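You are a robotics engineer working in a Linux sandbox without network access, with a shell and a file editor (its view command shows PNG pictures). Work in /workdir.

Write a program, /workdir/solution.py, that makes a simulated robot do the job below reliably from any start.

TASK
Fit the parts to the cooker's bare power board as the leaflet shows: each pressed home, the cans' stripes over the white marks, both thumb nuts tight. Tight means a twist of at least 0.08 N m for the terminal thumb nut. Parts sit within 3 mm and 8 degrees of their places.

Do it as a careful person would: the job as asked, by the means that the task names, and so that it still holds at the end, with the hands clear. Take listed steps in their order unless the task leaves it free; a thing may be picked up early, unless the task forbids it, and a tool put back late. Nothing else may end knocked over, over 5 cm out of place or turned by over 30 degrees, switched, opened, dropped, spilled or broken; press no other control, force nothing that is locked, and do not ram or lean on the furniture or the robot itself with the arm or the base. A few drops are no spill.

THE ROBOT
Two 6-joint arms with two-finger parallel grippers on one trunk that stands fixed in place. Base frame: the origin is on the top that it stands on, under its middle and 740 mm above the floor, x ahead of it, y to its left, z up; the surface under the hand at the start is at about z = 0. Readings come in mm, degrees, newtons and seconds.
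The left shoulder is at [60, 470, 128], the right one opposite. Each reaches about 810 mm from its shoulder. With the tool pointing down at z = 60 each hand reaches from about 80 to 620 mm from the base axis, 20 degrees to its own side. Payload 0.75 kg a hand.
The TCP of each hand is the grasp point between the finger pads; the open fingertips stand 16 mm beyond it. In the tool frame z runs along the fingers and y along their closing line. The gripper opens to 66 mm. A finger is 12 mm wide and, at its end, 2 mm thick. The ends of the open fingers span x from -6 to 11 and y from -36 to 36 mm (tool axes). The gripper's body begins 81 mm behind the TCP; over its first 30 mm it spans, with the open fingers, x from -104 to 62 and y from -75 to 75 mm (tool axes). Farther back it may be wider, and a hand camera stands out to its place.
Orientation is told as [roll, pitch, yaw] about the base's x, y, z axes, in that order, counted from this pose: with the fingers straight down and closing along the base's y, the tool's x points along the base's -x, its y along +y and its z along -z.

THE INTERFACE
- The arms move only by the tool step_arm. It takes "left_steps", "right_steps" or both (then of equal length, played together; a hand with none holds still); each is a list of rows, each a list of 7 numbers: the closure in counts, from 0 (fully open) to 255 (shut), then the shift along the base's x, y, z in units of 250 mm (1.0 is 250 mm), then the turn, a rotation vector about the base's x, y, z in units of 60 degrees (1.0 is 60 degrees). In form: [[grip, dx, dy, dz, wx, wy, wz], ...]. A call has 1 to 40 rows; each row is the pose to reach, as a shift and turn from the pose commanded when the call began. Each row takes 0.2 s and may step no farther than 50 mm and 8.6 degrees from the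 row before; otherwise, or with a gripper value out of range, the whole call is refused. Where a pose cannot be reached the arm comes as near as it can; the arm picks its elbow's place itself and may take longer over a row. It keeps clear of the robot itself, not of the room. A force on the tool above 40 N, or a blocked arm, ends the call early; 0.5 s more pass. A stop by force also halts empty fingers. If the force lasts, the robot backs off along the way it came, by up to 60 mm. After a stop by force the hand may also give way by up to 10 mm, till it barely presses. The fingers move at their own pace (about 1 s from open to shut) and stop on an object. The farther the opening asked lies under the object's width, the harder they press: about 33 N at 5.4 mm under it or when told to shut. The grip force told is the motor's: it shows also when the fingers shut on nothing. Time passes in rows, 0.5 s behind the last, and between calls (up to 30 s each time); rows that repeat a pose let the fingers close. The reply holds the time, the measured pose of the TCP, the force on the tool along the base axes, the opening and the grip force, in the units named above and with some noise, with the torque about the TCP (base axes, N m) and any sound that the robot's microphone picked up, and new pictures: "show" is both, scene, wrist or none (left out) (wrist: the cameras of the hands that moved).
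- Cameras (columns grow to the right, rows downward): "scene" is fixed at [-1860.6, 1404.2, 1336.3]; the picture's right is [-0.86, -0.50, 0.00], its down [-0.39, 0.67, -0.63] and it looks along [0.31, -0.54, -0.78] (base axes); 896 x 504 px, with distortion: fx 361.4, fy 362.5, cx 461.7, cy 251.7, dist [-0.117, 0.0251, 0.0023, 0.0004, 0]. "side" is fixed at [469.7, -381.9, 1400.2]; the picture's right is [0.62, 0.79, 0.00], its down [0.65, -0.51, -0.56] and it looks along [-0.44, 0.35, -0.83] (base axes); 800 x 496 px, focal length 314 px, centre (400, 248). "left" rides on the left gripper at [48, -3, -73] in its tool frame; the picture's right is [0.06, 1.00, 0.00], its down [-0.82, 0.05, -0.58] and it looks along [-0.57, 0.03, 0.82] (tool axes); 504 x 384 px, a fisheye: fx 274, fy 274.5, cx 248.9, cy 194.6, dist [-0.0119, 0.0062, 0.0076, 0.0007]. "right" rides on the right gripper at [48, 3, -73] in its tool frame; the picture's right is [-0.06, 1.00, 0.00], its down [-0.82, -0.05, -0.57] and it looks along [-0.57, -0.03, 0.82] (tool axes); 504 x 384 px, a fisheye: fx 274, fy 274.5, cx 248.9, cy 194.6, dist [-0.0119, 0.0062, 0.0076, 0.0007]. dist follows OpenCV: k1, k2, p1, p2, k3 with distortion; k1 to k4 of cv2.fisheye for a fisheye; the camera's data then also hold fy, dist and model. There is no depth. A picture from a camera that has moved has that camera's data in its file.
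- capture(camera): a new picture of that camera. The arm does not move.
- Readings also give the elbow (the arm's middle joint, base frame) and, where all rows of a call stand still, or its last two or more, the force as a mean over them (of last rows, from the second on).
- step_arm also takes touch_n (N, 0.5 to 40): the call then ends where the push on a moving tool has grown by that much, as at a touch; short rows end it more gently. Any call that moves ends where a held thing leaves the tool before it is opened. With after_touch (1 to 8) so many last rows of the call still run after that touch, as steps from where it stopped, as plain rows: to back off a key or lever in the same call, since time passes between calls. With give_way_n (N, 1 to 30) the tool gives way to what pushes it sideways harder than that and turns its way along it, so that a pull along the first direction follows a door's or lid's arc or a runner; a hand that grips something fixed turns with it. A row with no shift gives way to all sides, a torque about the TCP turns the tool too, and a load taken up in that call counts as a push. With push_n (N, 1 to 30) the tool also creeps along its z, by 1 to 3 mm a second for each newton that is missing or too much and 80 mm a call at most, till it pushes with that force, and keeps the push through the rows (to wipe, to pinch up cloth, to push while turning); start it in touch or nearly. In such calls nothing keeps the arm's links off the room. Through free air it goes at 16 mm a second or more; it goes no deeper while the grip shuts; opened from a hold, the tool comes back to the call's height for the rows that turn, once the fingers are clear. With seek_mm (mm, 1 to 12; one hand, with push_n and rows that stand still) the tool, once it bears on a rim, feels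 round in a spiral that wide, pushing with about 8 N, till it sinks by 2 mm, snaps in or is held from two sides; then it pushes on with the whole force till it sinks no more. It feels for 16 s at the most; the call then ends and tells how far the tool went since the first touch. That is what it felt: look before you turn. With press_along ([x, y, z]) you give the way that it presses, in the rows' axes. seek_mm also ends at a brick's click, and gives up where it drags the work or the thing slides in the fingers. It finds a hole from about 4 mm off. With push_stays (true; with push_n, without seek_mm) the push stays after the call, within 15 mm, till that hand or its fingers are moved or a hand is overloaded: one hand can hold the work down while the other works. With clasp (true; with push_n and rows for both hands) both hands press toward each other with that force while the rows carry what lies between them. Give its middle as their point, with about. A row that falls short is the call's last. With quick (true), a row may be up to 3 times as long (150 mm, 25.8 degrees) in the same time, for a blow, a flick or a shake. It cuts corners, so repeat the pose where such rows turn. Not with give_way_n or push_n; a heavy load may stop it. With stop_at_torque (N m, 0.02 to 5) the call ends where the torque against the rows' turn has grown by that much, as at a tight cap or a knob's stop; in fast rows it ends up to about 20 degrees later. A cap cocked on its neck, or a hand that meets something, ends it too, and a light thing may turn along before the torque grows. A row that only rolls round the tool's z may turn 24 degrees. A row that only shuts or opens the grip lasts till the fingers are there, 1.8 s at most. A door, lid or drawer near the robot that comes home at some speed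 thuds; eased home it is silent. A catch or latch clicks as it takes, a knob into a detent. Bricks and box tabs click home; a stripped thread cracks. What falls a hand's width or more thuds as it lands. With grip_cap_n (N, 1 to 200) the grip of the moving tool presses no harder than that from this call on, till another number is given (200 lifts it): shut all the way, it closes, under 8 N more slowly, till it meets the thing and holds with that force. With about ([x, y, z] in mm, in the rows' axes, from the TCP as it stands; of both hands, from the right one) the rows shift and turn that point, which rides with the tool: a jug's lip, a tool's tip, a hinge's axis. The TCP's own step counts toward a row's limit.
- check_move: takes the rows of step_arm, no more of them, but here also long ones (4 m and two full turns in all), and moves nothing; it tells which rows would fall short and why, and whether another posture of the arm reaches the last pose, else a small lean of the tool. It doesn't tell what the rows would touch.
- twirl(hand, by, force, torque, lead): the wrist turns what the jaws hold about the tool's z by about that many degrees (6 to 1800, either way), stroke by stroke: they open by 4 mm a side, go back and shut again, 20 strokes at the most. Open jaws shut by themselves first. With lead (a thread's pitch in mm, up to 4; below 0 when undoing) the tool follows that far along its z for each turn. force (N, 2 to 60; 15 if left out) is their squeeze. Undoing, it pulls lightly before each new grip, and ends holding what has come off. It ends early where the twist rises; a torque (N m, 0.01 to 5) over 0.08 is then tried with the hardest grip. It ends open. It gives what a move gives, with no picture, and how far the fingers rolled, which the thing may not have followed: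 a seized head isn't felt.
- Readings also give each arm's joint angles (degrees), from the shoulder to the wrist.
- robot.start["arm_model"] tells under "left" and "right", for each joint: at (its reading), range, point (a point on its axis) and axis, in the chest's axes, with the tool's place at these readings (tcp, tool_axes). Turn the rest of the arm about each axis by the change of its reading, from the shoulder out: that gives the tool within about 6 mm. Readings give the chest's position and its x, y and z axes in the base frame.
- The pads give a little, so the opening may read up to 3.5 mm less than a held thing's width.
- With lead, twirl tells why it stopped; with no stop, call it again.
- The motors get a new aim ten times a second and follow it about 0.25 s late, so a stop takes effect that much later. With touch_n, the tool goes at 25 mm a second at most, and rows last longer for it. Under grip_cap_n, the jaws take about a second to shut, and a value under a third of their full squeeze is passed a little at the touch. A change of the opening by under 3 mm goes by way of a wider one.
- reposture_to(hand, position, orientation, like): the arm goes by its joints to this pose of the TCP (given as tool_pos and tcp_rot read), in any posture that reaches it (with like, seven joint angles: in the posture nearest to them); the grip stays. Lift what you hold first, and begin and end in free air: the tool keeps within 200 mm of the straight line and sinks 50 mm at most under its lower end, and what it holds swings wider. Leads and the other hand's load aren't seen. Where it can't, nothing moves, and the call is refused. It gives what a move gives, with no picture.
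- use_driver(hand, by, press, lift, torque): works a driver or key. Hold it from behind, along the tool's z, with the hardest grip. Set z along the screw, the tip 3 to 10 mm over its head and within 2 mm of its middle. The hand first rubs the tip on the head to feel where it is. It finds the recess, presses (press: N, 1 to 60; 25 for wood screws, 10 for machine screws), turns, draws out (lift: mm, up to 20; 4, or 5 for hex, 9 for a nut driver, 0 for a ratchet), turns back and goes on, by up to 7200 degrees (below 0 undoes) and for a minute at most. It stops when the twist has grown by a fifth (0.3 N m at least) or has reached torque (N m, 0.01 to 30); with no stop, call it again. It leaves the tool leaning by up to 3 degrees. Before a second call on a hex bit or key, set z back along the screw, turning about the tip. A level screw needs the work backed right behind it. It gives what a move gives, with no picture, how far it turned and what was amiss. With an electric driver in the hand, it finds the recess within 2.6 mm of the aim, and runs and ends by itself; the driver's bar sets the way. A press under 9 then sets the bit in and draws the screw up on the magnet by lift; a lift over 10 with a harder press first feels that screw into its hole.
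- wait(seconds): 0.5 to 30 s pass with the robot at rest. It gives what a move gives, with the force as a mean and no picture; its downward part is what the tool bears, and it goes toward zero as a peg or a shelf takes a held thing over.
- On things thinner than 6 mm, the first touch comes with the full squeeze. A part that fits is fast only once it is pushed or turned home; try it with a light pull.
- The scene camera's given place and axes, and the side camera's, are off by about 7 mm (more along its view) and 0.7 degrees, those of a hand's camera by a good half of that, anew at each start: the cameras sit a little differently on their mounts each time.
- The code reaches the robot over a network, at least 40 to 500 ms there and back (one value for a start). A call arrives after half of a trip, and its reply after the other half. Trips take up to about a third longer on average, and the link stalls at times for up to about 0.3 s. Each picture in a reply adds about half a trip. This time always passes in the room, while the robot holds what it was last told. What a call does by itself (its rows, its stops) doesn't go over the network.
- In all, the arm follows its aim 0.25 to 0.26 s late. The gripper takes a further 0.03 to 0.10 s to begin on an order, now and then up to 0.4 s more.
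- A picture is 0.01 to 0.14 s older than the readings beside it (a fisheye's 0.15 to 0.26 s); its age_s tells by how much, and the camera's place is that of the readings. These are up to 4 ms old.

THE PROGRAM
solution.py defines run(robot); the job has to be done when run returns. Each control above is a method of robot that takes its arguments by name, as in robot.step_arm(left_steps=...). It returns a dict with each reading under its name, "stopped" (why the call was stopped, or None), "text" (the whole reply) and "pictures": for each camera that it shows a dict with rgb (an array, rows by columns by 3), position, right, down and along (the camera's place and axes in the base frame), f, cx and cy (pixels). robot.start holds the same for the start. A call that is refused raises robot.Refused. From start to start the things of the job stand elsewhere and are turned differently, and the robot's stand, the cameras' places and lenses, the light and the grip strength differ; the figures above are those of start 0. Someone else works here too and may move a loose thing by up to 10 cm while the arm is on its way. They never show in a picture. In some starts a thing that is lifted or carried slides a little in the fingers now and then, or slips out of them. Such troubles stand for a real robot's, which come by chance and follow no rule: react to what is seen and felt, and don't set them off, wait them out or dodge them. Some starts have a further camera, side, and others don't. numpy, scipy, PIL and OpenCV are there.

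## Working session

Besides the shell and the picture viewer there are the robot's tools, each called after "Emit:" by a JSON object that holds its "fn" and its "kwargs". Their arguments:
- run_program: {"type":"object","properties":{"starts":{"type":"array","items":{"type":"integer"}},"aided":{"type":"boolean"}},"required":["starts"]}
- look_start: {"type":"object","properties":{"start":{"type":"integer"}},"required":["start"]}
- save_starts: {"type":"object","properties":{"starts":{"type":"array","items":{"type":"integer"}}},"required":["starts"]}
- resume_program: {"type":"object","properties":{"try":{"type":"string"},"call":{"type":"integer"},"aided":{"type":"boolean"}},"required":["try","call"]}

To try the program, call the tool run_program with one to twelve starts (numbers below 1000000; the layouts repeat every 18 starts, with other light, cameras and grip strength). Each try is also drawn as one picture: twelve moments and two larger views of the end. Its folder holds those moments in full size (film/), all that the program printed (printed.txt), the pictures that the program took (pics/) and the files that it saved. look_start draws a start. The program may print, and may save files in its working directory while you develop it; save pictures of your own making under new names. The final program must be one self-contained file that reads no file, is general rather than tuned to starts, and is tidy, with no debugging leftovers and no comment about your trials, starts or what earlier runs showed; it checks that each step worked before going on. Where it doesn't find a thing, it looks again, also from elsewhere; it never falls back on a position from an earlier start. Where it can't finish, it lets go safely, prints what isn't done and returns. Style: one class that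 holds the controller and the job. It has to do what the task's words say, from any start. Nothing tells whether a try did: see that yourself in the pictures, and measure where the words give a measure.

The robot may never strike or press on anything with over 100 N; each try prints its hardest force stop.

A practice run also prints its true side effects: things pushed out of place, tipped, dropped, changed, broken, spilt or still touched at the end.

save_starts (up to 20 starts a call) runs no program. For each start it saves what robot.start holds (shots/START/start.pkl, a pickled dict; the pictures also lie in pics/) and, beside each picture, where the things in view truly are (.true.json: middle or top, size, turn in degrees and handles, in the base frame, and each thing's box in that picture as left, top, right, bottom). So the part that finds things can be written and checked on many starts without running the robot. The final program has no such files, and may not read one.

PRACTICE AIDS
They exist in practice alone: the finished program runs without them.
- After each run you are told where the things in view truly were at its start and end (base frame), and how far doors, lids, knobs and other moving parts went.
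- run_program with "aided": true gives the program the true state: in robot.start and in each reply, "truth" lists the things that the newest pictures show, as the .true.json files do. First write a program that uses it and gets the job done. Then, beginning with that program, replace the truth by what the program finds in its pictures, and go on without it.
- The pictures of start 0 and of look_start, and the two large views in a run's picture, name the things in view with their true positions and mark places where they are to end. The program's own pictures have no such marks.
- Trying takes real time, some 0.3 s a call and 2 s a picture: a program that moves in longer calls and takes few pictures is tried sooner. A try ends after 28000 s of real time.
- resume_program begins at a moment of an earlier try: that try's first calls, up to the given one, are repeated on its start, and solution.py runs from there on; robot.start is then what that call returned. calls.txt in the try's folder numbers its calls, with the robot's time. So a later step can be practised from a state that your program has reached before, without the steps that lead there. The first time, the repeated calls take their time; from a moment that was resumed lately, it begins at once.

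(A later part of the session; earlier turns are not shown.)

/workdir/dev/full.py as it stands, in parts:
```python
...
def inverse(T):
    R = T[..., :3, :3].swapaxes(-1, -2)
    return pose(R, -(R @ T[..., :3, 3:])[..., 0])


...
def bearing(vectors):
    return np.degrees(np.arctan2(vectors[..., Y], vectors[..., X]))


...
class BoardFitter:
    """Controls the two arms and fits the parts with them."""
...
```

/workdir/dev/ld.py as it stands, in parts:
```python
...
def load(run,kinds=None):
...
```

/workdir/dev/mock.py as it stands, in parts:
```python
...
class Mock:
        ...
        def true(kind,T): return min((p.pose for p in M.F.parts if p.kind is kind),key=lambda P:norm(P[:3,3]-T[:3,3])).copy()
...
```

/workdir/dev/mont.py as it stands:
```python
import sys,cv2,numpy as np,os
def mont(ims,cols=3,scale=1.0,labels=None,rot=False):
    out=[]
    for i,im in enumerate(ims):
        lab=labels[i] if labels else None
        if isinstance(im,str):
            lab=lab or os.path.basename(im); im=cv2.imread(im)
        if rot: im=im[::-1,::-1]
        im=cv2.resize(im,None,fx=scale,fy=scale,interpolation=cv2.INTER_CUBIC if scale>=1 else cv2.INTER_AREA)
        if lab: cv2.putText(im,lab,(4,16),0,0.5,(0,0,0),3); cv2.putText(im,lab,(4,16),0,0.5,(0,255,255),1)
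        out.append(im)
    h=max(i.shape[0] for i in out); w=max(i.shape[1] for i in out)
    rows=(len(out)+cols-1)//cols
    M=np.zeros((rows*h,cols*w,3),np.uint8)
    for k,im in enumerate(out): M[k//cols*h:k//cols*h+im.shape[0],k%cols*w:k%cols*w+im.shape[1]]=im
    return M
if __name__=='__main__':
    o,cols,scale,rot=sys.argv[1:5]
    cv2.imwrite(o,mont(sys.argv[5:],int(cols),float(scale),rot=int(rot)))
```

```bash
cd /workdir; cat src/55_search.py src/58_plan.py; cat dev/e8.py; cat dev/e0.py; cat dev/dbg.py
```

```text
    # ---- finding parts

    def take_stock(self, views):
        """Learns the cameras' colours from the mat, and where the leaflet and the parts lie."""
        self.plank = self.board
        around = grid((340, 170), 10).reshape(-1, 3)
        around = apply(self.plank, around[(abs(around[:, :2]) > (320, 155)).any(1)])
        for arm in self.arms:
            seen = np.vstack([sample(np.dstack([view.rgb, view.free]), project(view, around))
                              for view in views if view.arm is arm])
            arm.gain = np.median(seen[seen[:, 3] > 0, :3], 0) / MAT_COLOUR
            arm.palette = palette(arm.gain)
        self.leaflet = find_leaflet(views, self.plank)
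        chart, parts = self.chart(views), sorted(self.parts, key=lambda part: SEARCH_ORDER.index(part.kind.name))
        for part in parts:
            part.pose = next(self.candidates(part.kind, chart), None)
        glimpsed = sorted(((part, part.pose) for part in parts if part.pose is not None), key=lambda pair: pair[1][Y, 3])
        missing = [(part, T) for part, T in glimpsed if not self.inspect(part)]
        for part in parts:
            if part.pose is None:
                self.search(part, chart)
        for part, T in missing:
            if part.pose is None:
                self.search_around(part, T)

    def ground(self, points):
        """The points of the bench, plank, foam or board that lie under the given ones."""
        points = points * (1.0, 1.0, 0.0)
        for b in plank_blocks(self.plank)[:3] + board_blocks(self.board)[:2]:
            points[(abs(apply(b.into, points)) < b.half)[..., :2].all(-1), Z] = b.high[Z]
        return points

    def chart(self, views):
        """Pictures of the bench, with how much each paint stands out at points just above it."""
        points = self.ground(grid((310, 540), 3) + (270, 0, 0)) + np.array([7, 14, 22])[:, None, None, None] * EYE[Z]
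        return Record(views=views, points=points, paints=plan_view(views, points, self.scenery()), things={}, searched=set())

    def candidates(self, kind, chart):
        """Rough poses at which a chart seems to show a part that is not accounted for, the likeliest first."""
        for T in self.plank @ centred(kind, EYE, np.reshape(kind.rests, (-1, 3))):
            if all(part.pose is None or norm((part.pose - T)[:3, 3]) > 12 for part in self.parts):
                yield T
        scenery, found = self.scenery(), []
        free = distances(chart.points, scenery).min(0) > 1
        colour = sum(chart.paints[PAINT[name]] for name in kind.paints[:2] if name == kind.paints[0] or name == 'black') * free
        maps = np.array([blur(level, kind.radius / 9) - 0.8 * blur(level, kind.radius / 3) for level in colour]) * free
        peaks = (maps == ndimage.maximum_filter(maps, 9)) & (maps > max(0.2 * maps.max(), 0.015))
        unclaimed = [spot for spot in chart.things.values() if distances(spot, scenery) > 1] * (kind.name in chart.searched)
        chart.searched.add(kind.name)
        for spot in [*chart.points[peaks][np.argsort(-maps[peaks])[:8]], *unclaimed]:
            patches, fits = [patch_of(view, spot, kind.radius + 22, scenery) for view in best_views(chart.views, spot, 4)], []
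            for T in self.starts(kind, patches, spot) if len(patches) > 1 else ():
                T = refine(patches, kind, T)
                score, share = likeness(patches, kind, T)
                fits.append(((score - 2 * unrest(kind, T, scenery)) * max(share - 0.2, 0) * (3 if in_foam(T) else 1), T))
            found += sorted(fits, key=lambda fit: fit[0])[-1:]
        self.note('candidates ' + kind.name, found=[(round(m), *middle_of(kind, T)[:2].astype(int).tolist()) for m, T in found if m > 0])
        poses = []
        for merit, T in sorted(found, key=lambda fit: -fit[0]):
            if merit > 0.5 and all(gap(kind, T, other)[0] > 15 for other in poses) and not self.count_at(kind, T):
                poses.append(T)
                chart.things[tuple(middle_of(kind, T) // 30)] = middle_of(kind, T)
        yield from poses

    def count_at(self, kind, T):
        """How many parts of a kind are taken to be at a pose."""
        return sum(part.kind is kind and part.pose is not None and gap(kind, part.pose, T)[0] < 9 for part in self.parts)

    def starts(self, kind, patches, spot):
        """Poses from which to fit a part near a spot: those that suit the colours, and standing ones."""
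        poses = [*rough_poses(patches, kind, spot, 10)[0], centred(kind, self.plank[:3, :3], spot)]
        for z in {0, -kind.low[Z]}:
            standing = pose(self.plank[:3, :3], self.ground(spot + grid((12, 12), 1.5).reshape(-1, 3)) + (0, 0, z))
            poses.append(standing[cover(patches, kind.skins[0], standing).argmax()])
        return poses

    def nearer_arm(self, point):
        return self.arms[int(point[Y] < 0)]

    def look_at(self, part, views, **sides):
        """Adds close views of a part to a list, and gives the patches of them all."""
        spot = middle_of(part.kind, part.pose)
        views += self.close_views(self.nearer_arm(spot), spot, part.kind.radius, part, **sides)
        return [patch_of(view, middle_of(part.kind, part.pose), part.kind.radius + 22, self.scenery(part)) for view in views]

    def inspect(self, part):
        """Finds a part's exact pose from close by.  Tells whether the part is there; if not, its pose is forgotten."""
        kind, views = part.kind, []
        for azimuths, slant in (((-60, 180, 60), 30), ((120, 180, -120), 55)):
            patches, scenery = self.look_at(part, views, azimuths=azimuths, slant=slant), self.scenery(part)
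            if len(patches) < 2:
                score = share = 0
                continue
            upright = kind.faint and part.pose[Z, 3] > 16 and part.pose[Z, Z] > 0.95
            T = refine(patches, kind, part.pose, UPRIGHT if upright else doubt_of(2, 2))
            (score, share), (moved, turned) = likeness(patches, kind, T), gap(kind, T, part.pose)
            if part.share and share > 0.9 * part.share and moved < 2.5 and turned < 6:
                self.note('again', part, T, views, part.pose, score=score, share=share)
                part.pose = T
                return True
            if upright:
                T, lead = shifted_pose(patches, kind, part.pose, grid((9, 9), 3), UPRIGHT), np.inf
            else:
                starts = [part.pose, *self.starts(kind, patches, middle_of(kind, part.pose))]
                T, _, lead = best_pose(patches, kind, starts, lambda T: unrest(kind, T, scenery))
            score, share = likeness(patches, kind, T)
            plain = in_foam(T) and not (kind.round and kind.pins)
            part.pose, part.share, part.sure = T, None, plain and kind.either_way or lead > (2 if plain else 4)
            self.note('inspect', part, T, views, score=score, share=share, lead=lead)
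            if share < STILL_THERE or share > RECOGNISED + 0.05 and (part.sure or in_foam(T) and kind.either_way):
                break
        found = share > RECOGNISED - 0.1 * (score > 150) and score > (4 if kind.faint else 13) and self.count_at(kind, part.pose) == 1
        part.pose, part.share = (part.pose, share) if found else (None, None)
        return found

    def search(self, part, chart):
        """Inspects the spots at which a chart seems to show a part.  Tells whether it is at one."""
        for part.pose in islice(self.candidates(part.kind, chart), 3):
            if self.inspect(part):
                return True
        return False

    def search_around(self, part, T):
        spot = self.ground(T[None, :3, 3])[0]
        return self.search(part, self.chart(self.close_views(self.nearer_arm(spot), spot, 70, slant=20)))

    def find(self, part):
        """Looks for a part where it was last seen, then around there, then all over the bench."""
        last = part.pose
        if last is not None and (self.inspect(part) or self.search_around(part, last)):
            return
        for variant in (1, 2):
            if self.search(part, self.chart([view for arm in self.arms for view in self.survey_views(arm, variant)])):
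                return
        raise RuntimeError(f'the {part.kind.name} was not found')

    def note(self, *facts, **figures):
        pass
    # ---- planning

    def room_to_pick(self, part, tools, openings):
        """The room for the hand at a part; where the part seems to be sunk in its ground, the ground lies that much lower."""
        points = apply(part.pose, part.kind.points[part.kind.points[:, Z] >= 0])
        sunk = min(-distances(points, self.scenery(*self.parts)).min(), (self.ground(points) - points)[:, Z].max())
        return room_to_grip(shift(z=max(sunk, 0)) @ tools, openings, self.scenery(part))

    def room_to_fit(self, part, tools, openings):
        """The room for the hand at a part's place; at a clip's, a finger reaches between the fins of the heat sink."""
        return room_to_grip(tools, openings, self.scenery(*(self.parts if part.kind.name == 'clip' else [part])))

    def pick_costs(self, arm, part, grasps):
        """The cost of picking a part up where it lies with each grasp."""
        tools = part.pose @ grasps.pose
        costs = np.where(tilt_of(tools) < 65, posture_costs(arm, tools, 35) + (tilt_of(tools) / 30) ** 2, np.inf)
        fit = np.isfinite(costs)
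        costs[fit] += 3 * tightness(self.room_to_pick(part, tools[fit], grasps.width[fit] + 5), -4, 2.5)
        costs += norm(apply(grasps.pose, [PAD])[:, 0] - part.kind.middle) / 12
        for failed in part.failures:
            costs += 5 * ((grasps.pose[:, :3, :3] * failed[:3, :3]).sum((1, 2)) > 2.8)
            costs += 5 * (norm(apply(grasps.pose - failed, [PAD])[:, 0]) < 3)
        return costs

    def places(self, part):
        """All poses in which a part is rightly fitted."""
        step = 30 if part.kind.name == 'nut' else 180 if part.kind.either_way else 360
        return self.board @ part.place @ pose(turn(Z, np.arange(0, 360, step)))

    def fitting_costs(self, arm, part, grasps):
        """For each of a part's places, the cost of fitting it there with each grasp."""
        kind = part.kind
        places = self.places(part)
        tools = (places[:, None] @ grasps.pose).reshape(-1, 4, 4)
        costs = np.where(tilt_of(tools) < 65, posture_costs(arm, tools, 30) + (tilt_of(tools) / 20) ** 2, np.inf)
        fit, widths = np.isfinite(costs), np.tile(grasps.width, len(places))
        costs[fit] += tightness(self.room_to_fit(part, tools[fit], widths[fit] + 3), -1.5, 2.5)
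        camera_outside = np.maximum(tools[:, :2, X] @ (places[0] - self.board)[:2, 3], 0)
        pads = apply(grasps.pose, [PAD])[:, 0]
        may_topple = (grasps.pose[:, :2, Y] @ unit(np.ptp(kind.pins or [(0.0, 0.0)], axis=0))) ** 2
        pinches_legs = (kind.name == 'clip') & ((abs(grasps.pose[:, Y, Y]) < 0.9) | (pads[:, Z] < 10.5))
        return ((costs + camera_outside / 60).reshape(len(places), -1) + np.where(pinches_legs, np.inf, 3 * may_topple)
                + norm(pads[:, :2]) / 3 + abs(pads[:, Z] - 0.7 * kind.high[Z]) / 20)

    def plan(self, part, holds):
        """The cheapest chain of arms and grasps from one of the holds (arm, grasps) to the part's place."""
        grasps, chains = grasps_of(part.kind), []
        finals = {arm.name: self.fitting_costs(arm, part, grasps).min(0) for arm in self.arms}
        for passes, (arm, firsts) in product(range(3), holds):
            if not len(firsts) or chains and chains[0].cost < firsts.cost.min() + passes * HAND_OVER_COST:
                continue
            arms = [arm, self.other(arm), arm][:passes + 1]
            if passes == 0:
                stages, costs = [firsts], firsts.cost + self.fitting_costs(arm, part, firsts).min(0)
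            else:
                count = 90 if passes == 1 else 30
                stages = [cheapest(firsts, firsts.cost, count), cheapest(grasps, finals[arms[-1].name], count)]
                stages[1:1] = [grasps[grasps.square]] * (passes - 1)
                costs = stages[0].cost
                for givers, takers in zip(stages, stages[1:]):
                    costs = costs[..., None] + hand_over_costs(givers, takers) + takers.cost
            for _ in range(6 if costs.size else 0):
                best = np.unravel_index(costs.argmin(), costs.shape)
                chain = Record(cost=costs[best], arms=arms, grasps=[stage[i] for stage, i in zip(stages, best)])
                if np.isfinite(chain.cost) and all(len(self.meetings(giver, inverse(a.pose) @ b.pose))
                                                   for giver, a, b in zip(arms, chain.grasps, chain.grasps[1:])):
                    chains = sorted(chains + [chain], key=lambda chain: chain.cost)
                    break
                costs[best] = np.inf
        return chains[0] if chains else None

    def meetings(self, giver, between):
        """Poses of a tool, the best first, at which the other tool can take the given pose in its frame."""
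        taker, tools = self.other(giver), MEETINGS[MEETINGS[:, Z, Z] < 0.3]
        for arm, offset in ((giver, np.eye(4)), (taker, between), (giver, shift(z=-40)), (taker, between @ shift(z=-60))):
            tools = tools[within_limits(backward(arm, tools @ offset), 10)]
        postures, costs = [backward(giver, tools), backward(taker, tools @ between)], 0
        for arm, q in zip((giver, taker), postures):
            along = forward(arm, q)[:, :3, Z]
            costs += (q[:, 3] / 50) ** 2 + (q[:, 5] / 150) ** 4 + ((q[:, 4] - 60) / 45) ** 2 + np.maximum(q[:, 2] - 120, 0) / 15
            costs += 4 * np.maximum(along[:, Y] * arm.side, 0) + 3 * np.maximum(along[:, Z], 0)
        costs += (tools @ between @ taker.mount)[:, Z, Z]
        forearms = [apply(links(arm, q)[2], np.outer((0, 100, 200, 300), EYE[X])) for arm, q in zip((giver, taker), postures)]
        apart = norm(forearms[0][:, None] - forearms[1][:, :, None]).min((1, 2)) > 170
        tools, blocks = tools[apart][np.argsort(costs[apart])[:40]], self.scenery()
        room = clearance(np.array([tools, tools @ between, tools @ between @ shift(z=-60)]), hand_shape(66), blocks)
        return tools[room.min(0) > 20]

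def run(robot):
    try: run2(robot)
    except RuntimeError as e: print(e)
def run2(robot):
    F = again(robot, 20); part = F.parts[2] if F.number == 46 else [p for p in F.parts[11:13] if in_foam(p.pose)][0]; kind = part.kind
    F.find(part); arm = F.nearer_arm(part.pose[:3, 3]); g = grasps_of(kind); pads = apply(g.pose, [PAD])[:, 0]
    grasp = g[(F.pick_costs(arm, part, g) + norm(pads - ((24, 0, 5) if F.number == 46 else (0, 0, 3.5))) * 2).argmin()]
    F.log('grasp', apply(grasp.pose, [PAD])[0], tilt_of(grasp.pose), grasp.width)
    F.close_on(arm, part, grasp, grasp.width + 12, doubt_of(1.5, 1)); tool = part.pose @ grasp.pose
    def rep(s):
        v = F.view(arm); t = min((t for t in v.truth if kind.name[:8] in t['name']), key=lambda t: norm(t['centre'] - tool[:3, 3]))
        F.log('X', s, 'rise %.1f' % apply(F.tool(arm) - tool, [PAD])[0, Z], 'F', F.read(arm, 'wrist_force').round(), F.read(arm, 'opening'), t['centre'], t['tilt'], t['yaw'], [t['centre'] for t in v.truth if 'job' in t['name']])
    if F.number == 46:
        pivot = apply(part.pose, [(-38, 0, 0)])[0]; axis = -part.pose[:3, Y]; a = 0
        for k in range(22):
            rise = apply(F.tool(arm) - tool, [PAD])[0, Z]; a = np.degrees(np.arcsin(rise / 62))
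            if a > 50: break
            T = pose(spin(axis * a), pivot) @ shift(*-pivot) @ tool; up = spin(axis * a)[:, Z]
            F.slide(arm, shift(*up * min(6 + k, 11)) @ T, pace=5, rest=False); F.play(arm, [arm.aim] * 10, show='wrist'); rep(k)
    else:
        foot = part.pose[:3, 3]
        for k in range(10):
            rise = apply(F.tool(arm) - tool, [PAD])[0, Z]
            if rise > 14: break
            h = turn(Z, np.arange(9) * 45); leans = h @ turn(X, 12) @ h.swapaxes(1, 2)
            tools = pose(np.vstack([leans, [EYE] * 3]), foot + (0, 0, rise + 6)) @ shift(*-foot) @ tool
            F.move(arm, backward(arm, tools), rest=False, pace=6, swing=5, show='wrist'); rep(k)
    F.slide(arm, shift(z=12) @ F.tool(arm), pace=5, show='wrist'); rep('up')
def run(robot):
    F = Dbg(robot); F.prepare()
    for part in F.parts:
        if F.reply['clock'] < 3900: F.fit(part)
    for arm in F.arms: F.finish(arm)
import pickle, time, sys, os, traceback, copy
np.set_printoptions(suppress=True, linewidth=220, precision=1)
cv2.setNumThreads(1)
TRUE = {'rectifier': 'bridge rectifier', 'transistor': 'power transistor', 'heat sink': 'finned heat sink', 'clip': 'spring clip', 'nut': 'terminal thumb nut', 'varistor': 'disc varistor', 'fuse': 'ceramic fuse', 'transformer': 'small transformer', 'buzzer': 'round buzzer', 'choke': 'ring choke'}


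def fmt(v):
    return '%.2f' % v if isinstance(v, (float, np.floating)) else '[' + ' '.join('%.1f' % x for x in v) + ']' if isinstance(v, np.ndarray) and v.ndim == 1 else str(v)


class Dbg(BoardFitter):
    def __init__(self, robot):
        self.f = open('log.txt', 'w'); self.pk = open('log.pkl', 'wb'); self.n = 0; self.nv = 0; self.nn = 0; self.tag = ''; self.T = []
        self.t0 = time.time()
        super().__init__(robot)
        self.dump('start', robot.start)

    def dump(self, kind, x):
        pickle.dump((kind, self.tag, x), self.pk); self.pk.flush()

    def log(self, *a):
        print(*a, file=self.f); self.f.flush()

    def state(self):
        parts = [dict(p.__dict__, kind=p.kind.name, holder=p.holder and p.holder.name) for p in self.parts]
        return dict(parts=parts, board=self.board, plank=self.plank, leaflet=self.leaflet, arms=[dict(errors=a.errors, aim=a.aim, grip=a.grip, mount=a.mount, gain=a.__dict__.get('gain')) for a in self.arms],
                    reply={a: b for a, b in self.reply.items() if a not in ('pictures', 'truth', 'text', 'arm_model')})

    def restore(self, s):
        self.board, self.plank, self.leaflet = s['board'], s['plank'], s['leaflet']
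        for a, d in zip(self.arms, s['arms']):
            if a.palette is None: a.palette = palette(d['gain'])
            a.__dict__.update(d); a.held = None
        for p, d in zip(self.parts, s['parts']):
            p.__dict__.update(d, kind=p.kind, place=p.place, bounds=p.bounds, holder=d['holder'] and self.arms[d['holder'] == 'right'])
            if p.holder: p.holder.held = p

    def call(self, control, **k):
        o = super().call(control, **k); self.n += 1
        if o.get('truth'): self.T = o['truth']
        h = k.get('hand') or ('right' if 'right_steps' in k else 'left' if 'left_steps' in k else self.__dict__.get('lasth', 'left')); self.lasth = h
        extra = [l for l in o['text'].split('\n') if not l.startswith(('left_', 'right_', 'chest', 'clock', 'left joints', 'right joints', 'stops so far', 'truth'))]
        opts = {a: (np.round(b, 2) if not isinstance(b, (str, bool)) else b) for a, b in k.items() if a not in ('left_steps', 'right_steps', 'hand', 'show', 'like', 'position', 'orientation')}
        who = '/'.join(f.name for f in traceback.extract_stack()[-6:-1] if f.name not in ('run', 'play', 'call', 'send', 'main', 'move', 'fit', 'bring'))
        self.log('  #%d %.0fs %s %s' % (self.n, o['clock'], h[0], who), o[h + '_tool_pos'], o[h + '_tcp_rot'], 'F', o[h + '_wrist_force'], 'op', o[h + '_opening'], o[h + '_grip_force'], ' '.join(f'{a}={b}' for a, b in opts.items()), ' | '.join(extra))
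        if o['stopped'] or any(w in o['text'] for w in ('leant', 'out of reach', 'thud', 'pop', 'crack')) or control == 'twirl': self.log('! #%d' % self.n, h[0], who, ' | '.join(extra)[:230])
        self.dump('call', (control, k, {a: b for a, b in o.items() if a not in ('pictures', 'truth')}))
        return o

    def view(self, arm, *a, **k):
        v = super().view(arm, *a, **k); v.id = self.nv; self.nv += 1
        v.truth = self.reply.get('truth'); v.opening = float(self.read(arm, 'opening'))
        d = dict(v.__dict__); d['arm'] = arm.name; d['free'] = np.packbits(d['free'] > 0)
        self.dump('view', d); self.log('  view', v.id, arm.name, self.tag)
        return v

    def note(self, what, part=None, T=None, views=(), ref=None, **k):
        s = ''; self.nn += 1
        if 'chain' in k:
            c = k.pop('chain')
            s = 'none' if c is None else '%s %.1f ' % (''.join(a.name[0].upper() for a in c.arms), c.cost) + ' '.join('(w%.0f t%.0f p%s)' % (g.width, tilt_of(g.pose), fmt(apply(g.pose, [PAD])[0])) for g in c.grasps)
            if c is not None and not part.holder: s += ' picktilt %.0f' % tilt_of(part.pose @ c.grasps[0].pose)
        if T is not None and ref is not None: s += 'd%s r%s' % (fmt((middle_of(part.kind, T) - middle_of(part.kind, ref)) @ ref[:3, :3]), fmt(spin_vector(ref[:3, :3].T @ T[:3, :3])))
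        elif T is not None: s += 'at%s up%s' % (fmt(middle_of(part.kind, T)), fmt(T[2, :3]))
        if T is not None and views:
            c = apply(T, [(part.kind.low + part.kind.high) / 2])[0]
            ts = [t for v in views for t in v.truth or () if t['name'] == TRUE.get(part.kind.name, part.kind.name + ' capacitor')]
            if ts: t = min(ts, key=lambda t: norm(c - t['centre'])); s += ' TRUE%s tilt %s' % (fmt(t['centre'] - c), t['tilt'])
        self.log('n%d #%d %s %s' % (self.nn, self.n, what + (' ' + part.kind.name if part and not self.tag else ''), s), ' '.join(f'{a}={fmt(b)}' for a, b in k.items()))
        if part is not None: self.dump('note', Record(nn=self.nn, n=self.n, what=what, part=[p is part for p in self.parts].index(True), T=T, ref=ref, views=[v.id for v in views], k=k, state=self.state()))

    def take_stock(self, views):
        self.dump('prep', dict(ink=self.ink)); self.dump('survey', [v.id for v in views]); super().take_stock(views)

    cap = 600

    def park(self, arm):
        if self.tag and self.reply['clock'] > self.until: self.until = 1e9; raise TimeoutError('cap')
        super().park(arm)

    def fit(self, part):
        self.until = self.reply['clock'] + self.cap
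        self.tag = part.kind.name; self.note('==== ' + self.tag, part, t=int(self.reply['clock']), real=int(time.time() - self.t0))
        try: ok = super().fit(part)
        except Exception: self.log('CRASH', ' '.join(traceback.format_exc().split('\n')[-7:])[-500:]); ok = False
        self.until = 1e9
        if not ok:
            self.log('FAILED', self.tag)
            for a in self.arms:
                try:
                    if a.held: self.set_down(a)
                except Exception:
                    if a.held: self.let_go(a); self.set_opening(a, 60)
        return ok


def resume(robot, folder, nn, cls=None):
    f = open(f'/workdir/runs/{folder}/log.pkl', 'rb'); F = (cls or Dbg)(Record(start=pickle.load(f)[2])); F.robot = robot
    while 1:
        k, t, x = pickle.load(f)
        if k == 'prep': F.__dict__.update(x); F.dump('prep', x)
        if k == 'note' and x.nn == nn: break
    F.restore(x.state); F.reply = robot.start; F.n = x.n; return F, x.part


def again(robot, run, cls=None):
    """fresh start, with the state after prepare() of an earlier run of the same start"""
    import glob
    for d in glob.glob(f'/workdir/runs/{run:03d}_start*'):
        f = open(d + '/log.pkl', 'rb'); st = pickle.load(f)[2]
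        if all(np.allclose(st[k], robot.start[k], atol=0.25) for k in ('left_tool_pos', 'right_tool_pos')) and st['pictures']['left']['f'] == robot.start['pictures']['left']['f']: break
    else: raise SystemExit('no such start')
    F = (cls or Dbg)(robot)
    while 1:
        k, t, x = pickle.load(f)
        if k == 'prep': F.__dict__.update(x); F.dump('prep', x)
        if k == 'note' and x.what.startswith('===='): break
    F.restore(x.state); F.reply = robot.start; F.number = int(d.split('start')[1])
    for a in F.arms: a.grip = 0; F.resync(a)
    return F
```

```bash
cd /workdir; cat src/40_grasps.py; grep -n "^def \|^[A-Z_, ]* = " src/10_geometry.py src/25_hand.py src/30_board.py src/35_parts.py; sed -n '/^def plank_blocks/,/^def /p;/^def in_foam/,/^def /p' src/*.py
```

```text
# -------------------------------------------------------------------- grasps

GRASP = [('pose', float, (4, 4)), ('width', float), ('square', bool), ('cost', float)]
HAND_OVER_COST = 10.0
# Ways in which a part may have slid between the pads; the first is none.
SLIPS = np.array([shift(*PAD) @ pose(turn(Y, tilt), (0.8 * way, 0, 0.6 * way)) @ shift(*-PAD)
                  for tilt in (0, -14, 14) for way in (0, -3, 3, -6, 6)])
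MEETINGS = np.vstack([pose(Rotation.random(2500, random_state=1).as_matrix(), p)
                      for p in product((200, 270), (-90, 0, 90), (160, 210))])


def hand_distance(points, opening):
    """How far points, given in a tool's frame, lie outside that hand."""
    x, y, z = np.moveaxis(points, -1, 0)
    x0, x1, y0, y1 = (np.interp(z, FINGER[::-1, 0], FINGER[::-1, i]) for i in range(1, 5))
    beyond_pad = abs(y) - opening / 2
    outside = np.stack([np.maximum(x0 - x, x - x1), np.maximum(y0 - beyond_pad, beyond_pad - y1), abs(z + 30) - 46], -1)
    nearest = norm(np.maximum(outside, 0)) + np.minimum(outside.max(-1), 0)
    behind = z < -40
    for low, high in HAND_BODY:
        outside = box_distance(points[behind] - np.add(low, high) / 2, np.subtract(high, low) / 2) - 5
        nearest[behind] = np.minimum(nearest[behind], outside)
    return nearest


def grasps_of(kind):
    """All grasps of a kind of part: the tool's pose in the part's frame, the width, and whether it is a square one."""
    found = []
    for each in kind.grips:
        for yaw, tilt in product({None: range(0, 360, 15), X: (90, 270)}.get(each.axis, (0, 180)), range(0, 360, 15)):
            R = turn(X, 90 * (each.axis == Z)) @ turn(Z, yaw) @ turn(Y, tilt) @ DOWN
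            found += [(pose(R, pad - R @ PAD), each.width, yaw % 45 == 0 and tilt % 45 == 0, 0) for pad in each.pads]
    grasps = np.rec.fromrecords(found, GRASP)
    room = hand_distance(apply(inverse(grasps.pose), kind.points), grasps.width[:, None] + 1).min(1)
    return grasps[room > 0]


def depth_of(kind, grasp):
    """How far the fingertips pass a part's nearest point on their way to a grasp."""
    return FINGER[0, 0] - apply(inverse(grasp.pose), kind.points)[:, Z].min()


def between_pads(kind, seen, before):
    """A part's pose in a tool's frame as the other arm sees it, less the shift that may be that arm's own error."""
    way = (middle_of(kind, seen) - middle_of(kind, before)) * (1, 0, 1)
    return centred(kind, seen[:3, :3], middle_of(kind, before) + unit(way) * max(norm(way) - 3, norm(way) / 4))


def held_pose(patches, part, tool):
    """The pose of a part in a tool's fingers: turned as was thought, unless another pose fits clearly better."""
    kind, T = part.kind, tool @ part.in_hand

    def penalty(other):
        moved, turned = gap(kind, other, T)
        return max(moved - 3, 0) + min(turned / 8, 6 if part.sure else 1)

    def merit(other):
        return likeness(patches, kind, other)[0] - penalty(other)

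    free = best_pose(patches, kind, tool @ SLIPS @ part.in_hand, penalty)[0]
    starts = [T, *centred(kind, (tool @ SLIPS[::5] @ part.in_hand)[:1 + 2 * part.slid, :3, :3], middle_of(kind, free))]
    kept = max((refine(patches, kind, start, doubt_of(5, (1.5, 2 + 3 * part.slid, 1.5), tool)) for start in starts), key=merit)
    seen = kept if merit(kept) > merit(free) - (0.2 if part.sure else 0.03) * abs(merit(free)) - 1 else free
    return seen if likeness(patches, kind, seen)[1] > STILL_THERE else T


def cheapest(grasps, costs, count):
    """The grasps of least cost, with their costs; those much like a cheaper one come last."""
    grasps = grasps[np.isfinite(costs)].copy()
    grasps.cost = costs[np.isfinite(costs)]
    chosen, handicap = [], grasps.cost.copy()
    for _ in range(min(count, len(grasps))):
        chosen.append(handicap.argmin())
        handicap += 0.7 * ((grasps.pose[:, :3, :3] * grasps.pose[chosen[-1], :3, :3]).sum((1, 2)) > 2.8)
        handicap[chosen[-1]] = np.inf
    return grasps[chosen]


def tightness(room, least, ample):
    """The cost of having only so much room."""
    return np.where(room > least, 8 * np.clip((ample - room) / (ample - least), 0, 1) ** 2, np.inf)


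def tilt_of(tools):
    """How many degrees the fingers point off straight down."""
    return np.degrees(np.arccos(np.clip(-tools[..., Z, Z], -1, 1)))


def room_to_grip(tools, openings, blocks):
    """The room of an open hand at tool poses and on its way to them; far from the fingertips, room counts for less."""
    room = np.full(len(tools), FAR)
    for opening, back in product(np.unique(openings), (0, 3, 8, 20, 35)):
        these, shape = (openings == opening) & (room > -5), hand_shape(opening)
        gaps = distances(apply(tools[these] @ shift(z=-back), shape.points), blocks)
        room[these] = np.minimum(room[these], (gaps / (1 + shape.room) ** np.sign(gaps)).min(-1))
    return room


def posture_costs(arm, tools, lift):
    """The cost of reaching tool poses, the stretch before them and the one above them."""
    q = backward(arm, np.array([tools, tools @ shift(z=-35), shift(z=lift) @ tools]))
    reached = within_limits(q, 2).all(0) & (abs(q - q[0]).max((0, 2)) < 35)
    return np.where(reached, 2 * ~within_limits(q, 10).all(0) + (q[0, :, 3] / 60) ** 2 + 2 * (q[0, :, 2] > 152), np.inf)


def hand_over_costs(givers, takers):
    """For each pair of grasps of one part, the cost of passing it from the first to the second."""
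    between = (inverse(givers.pose)[:, None] @ takers.pose).reshape(-1, 4, 4)
    widths = np.array(list(product(givers.width, takers.width))).reshape(-1, 2)
    room = np.where(between[:, Z, Z] < 0.15, FAR, -FAR)
    for back, stride, (moving, T) in product((0, 12), (5, 1), ((1, between), (0, inverse(between)))):
        for width in np.unique(widths[:, moving]):
            these = np.flatnonzero((widths[:, moving] == width) & (room > -1.5))
            points = np.vstack([BODY_POINTS[::4], finger_points(width + 6)[:, :, (0, 1, 6, 7)].reshape(-1, 3)]
                               + [finger_points(width)[:, :4].reshape(-1, 3)] * (back == 0))
            gaps = hand_distance(apply(T[these], points[::stride] - (0, 0, back)), widths[these, 1 - moving, None])
            room[these] = np.minimum(room[these], gaps.min(1))
    costs = HAND_OVER_COST + 2 * tightness(room, -1.5, 4) + 10 * np.maximum(0.3 - room, 0)
    costs += 4 * np.maximum(-between[:, Z, Z] - 0.6, 0)
    return costs.reshape(len(givers), len(takers))


src/10_geometry.py:3:X, Y, Z = range(3)
src/10_geometry.py:4:EYE = np.eye(3)
src/10_geometry.py:5:DOWN = np.diag([-1.0, 1.0, -1.0])
src/10_geometry.py:8:def turn(axis, degrees):
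src/10_geometry.py:12:    R = np.zeros(np.shape(angle) + (3, 3))
src/10_geometry.py:20:def spin(vector):
src/10_geometry.py:25:def spin_vector(R):
src/10_geometry.py:29:def pose(R=EYE, p=(0, 0, 0)):
src/10_geometry.py:30:    T = np.zeros(np.broadcast_shapes(np.shape(R)[:-2], np.shape(p)[:-1]) + (4, 4))
src/10_geometry.py:35:def shift(x=0.0, y=0.0, z=0.0):
src/10_geometry.py:39:def inverse(T):
src/10_geometry.py:40:    R = T[..., :3, :3].swapaxes(-1, -2)
src/10_geometry.py:44:def apply(T, points):
src/10_geometry.py:49:def norm(vectors):
src/10_geometry.py:53:def unit(vectors):
src/10_geometry.py:57:def bearing(vectors):
src/10_geometry.py:61:def wrap(degrees):
src/10_geometry.py:67:UPPER_ARM, FOREARM, HAND = np.array([59.55, 0, 300]), 300.0, 199.7
src/10_geometry.py:68:WRIST_TO_TOOL = turn(Y, 90)
src/10_geometry.py:69:JOINT_MIN = np.array([-170, -99, 33, -170, 14, -169])
src/10_geometry.py:70:JOINT_MAX = np.array([170, 65, 172, 170, 121, 169])
src/10_geometry.py:73:def links(arm, q):
src/10_geometry.py:89:def forward(arm, q):
src/10_geometry.py:93:def backward(arm, T):
src/10_geometry.py:103:    M = (turn(Z, q0) @ turn(Y, dip)).swapaxes(-1, -2) @ T[..., :3, :3] @ WRIST_TO_TOOL.T
src/10_geometry.py:110:def within_limits(q, margin=0):
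src/10_geometry.py:116:def jacobian(arm, q, point):
src/10_geometry.py:124:def weight_torques(arm, q):
src/10_geometry.py:139:def distortion(lens, angle):
src/10_geometry.py:144:def to_pixels(lens, points):
src/10_geometry.py:151:def to_rays(lens, pixels):
src/10_geometry.py:159:def project(view, points):
src/10_geometry.py:163:def on_level(view, pixels, z):
src/10_geometry.py:169:def sample(image, pixels):
src/25_hand.py:4:FINGER = np.array([(16, -1.5, 8.5, 0, 1.5), (11, -4, 10, 0, 4), (5, -7, 11.5, 0.5, 7.5), (-2, -10.5, 13, 1, 11),
src/25_hand.py:7:PAD = np.array([3.5, 0, 12.5])
src/25_hand.py:9:HAND_BODY = [((-38, -75, -115), (35, 75, -78)), ((-104, -28, -160), (-38, 28, -90)),
src/25_hand.py:11:FAR = 30.0
src/25_hand.py:14:def box_points(low, high, spacing):
src/25_hand.py:21:BODY_POINTS = np.vstack([box_points(low, high, 26) for low, high in HAND_BODY])
src/25_hand.py:24:def finger_points(opening):
src/25_hand.py:30:def hand_shape(opening, load=()):
src/25_hand.py:36:def free_pixels(view, opening):
src/25_hand.py:46:def block(frame, low, high, *paints):
src/25_hand.py:55:def box_distance(offsets, half):
src/25_hand.py:60:def distances(points, blocks):
src/25_hand.py:76:def clearance(tools, shape, blocks):
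src/25_hand.py:81:def hand_blocks(tool, opening):
src/25_hand.py:87:def back_blocks(plank, leaflet, half_width):
src/25_hand.py:94:def plank_blocks(plank):
src/25_hand.py:101:def board_blocks(board):
src/30_board.py:3:PRINT_HALF, PRINT_GRID = np.array([110, 75]), 0.5
src/30_board.py:4:LANDMARKS = np.array([(x + dx, y + dy, BOARD_Z) for kind in KINDS.values() if kind.pins
src/30_board.py:8:def blur(image, sigma):
src/30_board.py:12:def grid(half, step, z=0.0):
src/30_board.py:18:def board_print():
src/30_board.py:31:PRINT, FACE = board_print(), grid(PRINT_HALF, PRINT_GRID, BOARD_Z)
src/30_board.py:34:def ink_seen(view, points, hidden=()):
src/30_board.py:45:def lines_of(image, width=1):
src/30_board.py:51:def board_guesses(view, board, reach, swing, scales=(0.88, 0.92, 0.96, 1, 1.04, 1.08, 1.13), ink=PRINT, hidden=()):
src/30_board.py:59:        T = board @ pose(turn(Z, yaw)) @ shift(*(np.array(corner) - reach) / scale, BOARD_Z)
src/30_board.py:65:def learn_ink(sightings):
src/30_board.py:76:def align_board(view, board, ink, hidden, focus):
src/30_board.py:90:        J = np.hstack([slope, np.radians(np.cross(points - focus, slope))])
src/30_board.py:97:def match_print(view, board, reach):
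src/30_board.py:116:def summit(before, at, after):
src/30_board.py:121:def find_landmarks(view, board, reaches):
src/30_board.py:137:def least_squares(misfit, x, rounds, soft=2.0):
src/30_board.py:141:        J = np.array([misfit(x + step) - r for step in np.eye(len(x)) * 0.01]).T / 0.01
src/35_parts.py:3:MAT_COLOUR = np.array([120, 150, 123])
src/35_parts.py:5:RECOGNISED, STILL_THERE = 0.48, 0.3
src/35_parts.py:6:GROUNDS = ('mat', 'wood', 'foam', 'board', 'slate')
src/35_parts.py:7:IN_SHADE = 1 << PAINT['brown'] | 1 << PAINT['black']
src/35_parts.py:8:SHADES = 40
src/35_parts.py:9:SHADE_OF = np.round((np.sqrt(np.arange(256) + 20) - 20 ** 0.5) / (275 ** 0.5 - 20 ** 0.5) * (SHADES - 1)).astype(int)
src/35_parts.py:10:ATTITUDES = Rotation.random(700, random_state=0).as_matrix()
src/35_parts.py:11:HALF_TURNS = Rotation.create_group('D2').as_matrix()
src/35_parts.py:12:SWIVELS = np.vstack([turn(axis, np.arange(30, 360, 30)) for axis in (X, Y, Z)])
src/35_parts.py:13:ROLLS = np.vstack([turn(X, flip) @ turn(Z, np.arange(0, 360, 15)) for flip in (0, 180)])
src/35_parts.py:16:def palette(gain):
src/35_parts.py:32:def on_patch(patch, points):
src/35_parts.py:37:def draw_hull(canvas, patch, points, value):
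src/35_parts.py:43:def striped(image, period):
src/35_parts.py:50:def patch_of(view, centre, reach, scenery, coarseness=1.0):
src/35_parts.py:87:def cover(patches, skin, poses):
src/35_parts.py:100:def centred(kind, R, middle):
src/35_parts.py:104:def middle_of(kind, T):
src/35_parts.py:108:def rough_poses(patches, kind, middle, count):
src/35_parts.py:115:            R = spin(noise[..., 3:].reshape(-1, 3) * 70 / kind.radius).reshape(-1, 14, 3, 3) @ poses[:, None, :3, :3]
src/35_parts.py:133:def strokes_seen(patch, kind, T):
src/35_parts.py:144:def trace(patch, kind, T, seen, reach):
src/35_parts.py:166:def doubt_of(along, about, frame=EYE):
src/35_parts.py:172:UPRIGHT = doubt_of((1.8, 1.8, 0.7), (0.5, 0.5, 2))
src/35_parts.py:175:def refine(patches, kind, T, doubt=doubt_of(30, 90), reaches=(2.5, 2.5, 1.5, 1.5, 0.8, 0.8)):
src/35_parts.py:186:            J = np.hstack([across, np.radians(np.cross(found.points - middle, across))])
src/35_parts.py:194:def crowding(found):
src/35_parts.py:201:def likeness(patches, kind, T):
src/35_parts.py:210:def in_foam(T):
src/35_parts.py:214:def unrest(kind, T, scenery):
src/35_parts.py:222:def same_way(kind, A, B):
src/35_parts.py:224:    R = A[:3, :3].T @ B[:3, :3]
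src/35_parts.py:228:def gap(kind, A, B):
src/35_parts.py:233:def best_pose(patches, kind, starts, penalty=lambda T: 0):
src/35_parts.py:256:        T = max(twins(T, turn(X, np.arange(360))), key=lambda twin: twin[Z, Z])
src/35_parts.py:260:def shifted_pose(patches, kind, T, ways, doubt):
src/35_parts.py:266:def plan_view(views, points, scenery):
src/35_parts.py:281:def best_views(views, spot, count):
src/35_parts.py:289:def find_leaflet(views, plank):
def plank_blocks(plank):
    blocks = [block(plank, (-300, -145, 0), (300, 135, PLANK_Z), 'wood')]
    blocks += [block(plank, (x - 61, -110, 10), (x + 61, 110, FOAM_Z), 'foam') for x in (-207.5, 207.5)]
    blocks += [block(plank, (x - 10, y - 4, 10), (x + 10, y + 4, 32), 'wood', 'white') for x, y in STANDS]
    return blocks + [block(plank, (x - 3, y - 6, 10), (x + 3, y + 6, 25), 'wood', 'metal') for x, y in FUSE_RESTS]


def board_blocks(board):
def in_foam(T):
    return T[Z, Z] > 0.97 and abs(T[Z, 3] - FOAM_Z) < 3.5


def unrest(kind, T, scenery):
```

```bash
cd /workdir; ls; ls shots | tr '\n' ' '; ls runs | sed 's/_start.*//' | sort | uniq -c | tr '\n' ' '; ls dev | tr '\n' ' '; ls shots/20 shots/20/pics; python3 -c "
import json,glob
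d=json.load(open(glob.glob('shots/20/pics/*scene.true.json')[0])); print(str(d)[:1500])"
```

```text
dev
pics
runs
shots
solution.py
src
start0
0 1 10 11 12 13 14 15 16 17 18 19 2 3 4 5 6 7 8 9       1 002       3 003       3 004       2 005       3 006       3 007       3 008       3 009       3 010       2 011       8 012       7 013       1 014       2 015       2 016       1 017       1 018       8 019      10 020       3 021       3 022      18 m L M __pycache__ build.py crops.py dbg.py dims.py e0.py e1.py e2.py e3.py e4.py e5.py e6.py e7.py e8.py ed.py fake.py fit.sh fitk.py fm.py fo.py fr.py full.py ld.py m1.py mk_scene.py mock.py mont.py mos.py ms.sh nv.py ov.py p1.txt p2.txt pe.py plot.py pp.py pv.py r_fit.py scenes.pkl sfm.py show.py sm.py sur.sh t_cal.py t_cal2.py t_cal3.py t_cal4.py t_cal5.py t_clip.py t_feel.py t_fit.py t_none.py t_plan.py t_sur.py t_tip.py t_tip2.py t_tr.py tm.py tt.py xk.py xv.py z.py ls: cannot access 'shots/20': No such file or directory
ls: cannot access 'shots/20/pics': No such file or directory
Traceback (most recent call last):
  File "<string>", line 3, in <module>
    d=json.load(open(glob.glob('shots/20/pics/*scene.true.json')[0])); print(str(d)[:1500])
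                     ~~~~~~~~~~~~~~~~~~~~~~~~~~~~~~~~~~~~~~~~~~~^^^
IndexError: list index out of range
```

```bash
cd /workdir/dev; cat t_plan.py | head -40; cat sm.py; cat L M; cat build.py
```

```text
from ld import *
st,SC=pickle.load(open('scenes.pkl','rb'))
for s in eval(sys.argv[1]):
    F=BoardFitter(Record(start=st)); F.board=F.plank=SC[s].board; F.leaflet=SC[s].leaflet; t0=time.time(); line=''
    for p,T in zip(F.parts,SC[s].poses): p.pose=T
    for p in F.parts:
        if len(sys.argv)<3 or p.kind.name in sys.argv[2].split(','):
            g=grasps_of(p.kind); H=[(a,cheapest(g,F.pick_costs(a,p,g),400)) for a in F.arms]; c=F.plan(p,H)
            nm=''.join(w[:2] for w in p.kind.name.split())
            if c is None: line+=' %s:NONE%s'%(nm,[len(h[1]) for h in H])
            else: line+=' %s:%s%.0f'%(nm,''.join(a.name[0].upper() for a in c.arms),c.cost)+('(%.0f/%.0f)'%(tilt_of(p.pose@c.grasps[0].pose),tilt_of(c.grasps[-1].pose)) if tilt_of(c.grasps[-1].pose)>20 else '')
            if c and len(sys.argv)>3: line+=' '.join('(w%.0f t%.0f p%s)' % (g.width, tilt_of(g.pose), apply(g.pose, [PAD])[0].round().astype(int)) for g in c.grasps)+' pick %.1f tilt %.0f'%(c.grasps[0].cost,tilt_of(p.pose@c.grasps[0].pose))
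        p.pose=F.board@p.place; p.fitted=True
    print(s,'%.0fs'%(time.time()-t0),line,flush=True)
# summary of runs: per part, the number of takes/pushes and troubles
import sys,re,glob,collections
for f in sorted(glob.glob(f'/workdir/runs/{int(sys.argv[1]):03d}_*/log.txt')):
    txt=open(f).read(); secs=re.split(r'^n(\d+) #\d+ ==== (.*?)  t=(\d+) real=(\d+)',txt,flags=re.M); out=f.split('/')[-2][9:]+' prep %ss:'%(secs[3] if len(secs)>1 else '?')
    for i in range(1,len(secs),5):
        nn,name,t,real,body=secs[i:i+5]; c=collections.Counter(re.findall(r'^n\d+ #\d+ (\w+)',body,flags=re.M)); last=re.findall(r'^  #\d+ (\d+)s',body,flags=re.M); dt=int(last[-1])-int(t) if last else 0
        pr=len(re.findall('force=3 ',body)); bad=c['TROUBLE'] or pr>1 or c['pregrasp']>1 or c['examine']>2 or c['candidates'] or 'FAILED' in body or c['pressed']
        if bad: out+=f" [n{nn} {name} {dt}s"+''.join(f' {k}{v}' for k,v in (('pick',c['pregrasp']),('ex',c['examine']),('press',pr),('top',c['pressed']),('search',c['candidates']),('trouble',c['TROUBLE'])) if v)+' CRASH'*('CRASH' in body)+' FAILED'*('FAILED' in body)+']'
    print(out, 'real',secs[-2] if len(secs)>1 else '')
#!/bin/bash
# L run:start from to [pattern]
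r=${1%:*}; s=${1#*:}; f=$(printf '/workdir/runs/%03d_start%s/log.txt' $r $s)
sed -n "/^n$2 /,/^n$3 /p" $f | grep -v '^  ' | grep -E "${4:-.}" | grep -vE "${5:-anchor}" | sed -E 's/-0\.0([] ])/0\1/g; s/\.0([] ])/\1/g; s/score=(-?[0-9]+)\.[0-9]+/sc=\1/; s/share=/sh=/; s/  / /g; s/sounds= //; s/best=0 //' | cut -c1-170
#!/bin/bash
./L "$1" $2 $3 "${4:-.}" "${5:-anchor|hover|misfit|push|====}" | sed -E 's/TRUE\[([^]]*)\]/T[\1]/; s/ #[0-9]+//; s/ F=.*//; s/ room=.*//; s/ width=.*//; s/stopped in row [0-9]+ \([a-z]+ hand\): //; s/; the commanded.*//' | python3 -c "
import sys,re
for l in sys.stdin: print(re.sub(r'(?<=[ ])([Trp]|at)\[(.*?)\]',lambda m:m[1]+'['+' '.join(str(round(float(x))) for x in m[2].split())+']',l.rstrip())[:130])"
import glob,sys
src=''.join(open(f).read() for f in sorted(glob.glob('/workdir/src/[0-9]*.py')))
open('/workdir/dev/full.py','w').write(src)
if len(sys.argv)>1:
    if sys.argv[1]!='final': src+='\n\n'+''.join(open(f'/workdir/dev/{n}.py').read()+'\n' for n in ['dbg']+sys.argv[1:])
    open('/workdir/solution.py','w').write(src)
```

```bash
cd /workdir/dev; cat > t_foam.py <<'E'
from ld import *
st,SC=pickle.load(open('scenes.pkl','rb'))
F=BoardFitter(Record(start=st))
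for s in sorted(SC,key=lambda s:s%18):
    line=''
    for p,T in zip(F.parts,SC[s].poses):
        if p.kind.pins and T[2,2]>0.9 and T[2,3]<26 and T[2,3]>18 and not p.kind.rests:
            L=inverse(SC[s].board)@T
            line+=' | %s (%.0f %.0f z%.1f yaw%.0f t%.0f)'%(p.kind.name,*L[:3,3],bearing(L[:,0]),np.degrees(np.arccos(min(1,T[2,2]))))
    print(s%18,line)
E
timeout 100 python3 t_foam.py
```

```text
0 
1 
2 
3  | transformer (-142 129 z18.1 yaw180 t1)
4 
5  | buzzer (71 123 z18.2 yaw72 t2)
6 
7  | black box (258 -24 z20.3 yaw-165 t1)
8  | blue can (-203 -79 z21.7 yaw29 t2)
9  | transformer (-262 -130 z19.1 yaw76 t1)
10  | heat sink (-204 117 z20.6 yaw70 t1)
11  | blue can (267 -30 z21.7 yaw-173 t0)
12  | buzzer (-117 -126 z18.5 yaw-127 t2)
13  | buzzer (-276 66 z20.3 yaw-31 t3)
14 
15  | buzzer (-292 82 z20.1 yaw107 t5)
16 
17 
```

```bash
cd /workdir/runs; for s in 62 65; do echo == $s; grep -E "^(X|grasp|n[0-9]+ #[0-9]+ (take|pregrasp))" 021_start$s/log.txt | cut -c1-150 | head -24; done; ls -d 019* 013* 012*| tr '\n' ' '; cd ../dev; python3 sm.py 19 | grep "^43" | cut -c1-600
```

```text
== 62
grasp [ 0.  0. 10.] 0.0 12.5
n2 #8 pregrasp blue can d[-0.1 0.2 -0.5] r[-0.2 -0.3 0.0] TRUE[3.6 -3.2 1.7] tilt 0 share=0.80 opening=24.50
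n3 #13 take blue can  off=[-0.2 0.2 0.8] opening=11.70 width=12.50
X 0 hand tilt 1 F [ -2.7  -0.8 -10.8] 11.8 [183.0, 238.0, 28.0] 0 -59.0 [[258.0, 35.0, 16.0]]
X 6 hand tilt 5 F [-8.4 10.6  3. ] 11.8 [183.0, 238.0, 28.0] 1 -59.0 [[258.0, 35.0, 16.0]]
X 12 hand tilt 11 F [-9.4  9.5 -2.5] 12.3 [183.0, 237.0, 28.0] 5 -59.0 [[258.0, 35.0, 16.0]]
X 18 hand tilt 17 F [-9.2  9.1  0.7] 12.5 [183.0, 236.0, 28.0] 10 -58.0 [[258.0, 35.0, 16.0]]
X 24 hand tilt 23 F [-10.8   8.5   2.4] 12.6 [183.0, 235.0, 29.0] 13 -58.0 [[258.0, 35.0, 16.0]]
X 30 hand tilt 29 F [-8.7  8.8  8.4] 12.6 [183.0, 235.0, 29.0] 15 -58.0 [[258.0, 35.0, 16.0]]
X 36 hand tilt 34 F [-9.2  8.8 11.1] 12.5 [183.0, 234.0, 29.0] 16 -58.0 [[258.0, 35.0, 16.0]]
== 65
grasp [ 0.  0. 10.] 0.0 12.5
n2 #8 pregrasp blue can d[-0.5 0.0 -0.6] r[0.2 0.1 -0.0] TRUE[0.8 2.5 1.4] tilt 0 share=0.85 opening=24.50
n3 #11 take blue can  off=[-0.3 0.1 -0.2] opening=11.20 width=12.50
X 0 hand tilt 1 F [  1.    3.3 -20.4] 11.2 [232.0, -282.0, 28.0] 0 100.0 []
X 6 hand tilt 5 F [ 13.2  13.4 -11.2] 11.2 [231.0, -283.0, 28.0] 4 101.0 []
X 12 hand tilt 11 F [ 14.6  11.8 -10. ] 11.5 [231.0, -284.0, 28.0] 10 103.0 []
X 18 hand tilt 17 F [16.6 12.7 -9.7] 11.5 [230.0, -285.0, 27.0] 16 108.0 []
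X 24 hand tilt 22 F [ 16.3  12.9 -12.2] 11.9 [229.0, -286.0, 27.0] 22 113.0 []
X 30 hand tilt 29 F [12.4  6.8 -5.1] 11.9 [229.0, -288.0, 27.0] 29 120.0 []
X 36 hand tilt 34 F [14.7  5.  -5.6] 11.9 [227.0, -289.0, 27.0] 35 129.0 []
X pull hand tilt 34 F [ 13.4   2.5 -15.6] 11.2 [225.0, -290.0, 27.0] 38 132.0 []
X back hand tilt 2 F [-2.3 -9.9 12.7] 11.2 [231.0, -286.0, 31.0] 30 118.0 []
X 0 hand tilt 2 F [ -6.3 -17.3  16.5] 10.8 [231.0, -286.0, 31.0] 31 117.0 []
X 6 hand tilt 7 F [ -8.1 -16.    8.8] 10.8 [232.0, -286.0, 31.0] 31 114.0 []
X 12 hand tilt 13 F [ -7.5 -13.4   3.7] 10.8 [233.0, -285.0, 31.0] 33 111.0 []
X 18 hand tilt 19 F [ -7.4 -12.9  -0.7] 10.8 [234.0, -284.0, 31.0] 36 108.0 []
X 24 hand tilt 25 F [ -6.7 -12.9  -3. ] 10.8 [235.0, -283.0, 31.0] 38 106.0 []
X 30 hand tilt 30 F [-7.4 -9.2 -0.1] 10.8 [234.0, -279.0, 33.0] 42 103.0 []
X 36 hand tilt 36 F [-8.3 -6.4  0.7] 10.8 [234.0, -277.0, 33.0] 47 101.0 []
X 42 hand tilt 42 F [-8.3 -7.8  0.4] 10.8 [235.0, -277.0, 34.0] 51 100.0 []
X 48 hand tilt 48 F [-8.6 -8.5  0.8] 10.8 [235.0, -276.0, 33.0] 55 99.0 []
X 54 hand tilt 54 F [-8.5 -8.3  1.3] 10.8 [236.0, -276.0, 34.0] 60 98.0 []
X pull hand tilt 55 F [-0.4 -0.3 -6.8] 10.8 [236.0, -276.0, 43.0] 61 98.0 []
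X up hand tilt 55 F [ 0.4 -1.1 -1.9] 10.8 [236.0, -277.0, 59.0] 60 98.0 []
012_start23 012_start24 012_start25 012_start26 012_start27 012_start28 012_start29 012_start30 013_start31 013_start32 013_start33 013_start34 013_start35 013_start36 013_start37 019_start38 019_start39 019_start40 019_start42 019_start43 019_start44 019_start45 019_start47 43 prep 422s: [n52 transistor 403s pick2 ex7 press1 trouble2] [n138 clip 485s pick1 ex11 trouble9 FAILED] [n192 clip 143s pick1 press2 top1] [n267 nut 657s pick3 ex2 search1] [n450 blue can 290s pick2 ex2 press1 search2 trouble1] [n536 yellow box 133s pick1 ex1 press2] real 5753
```

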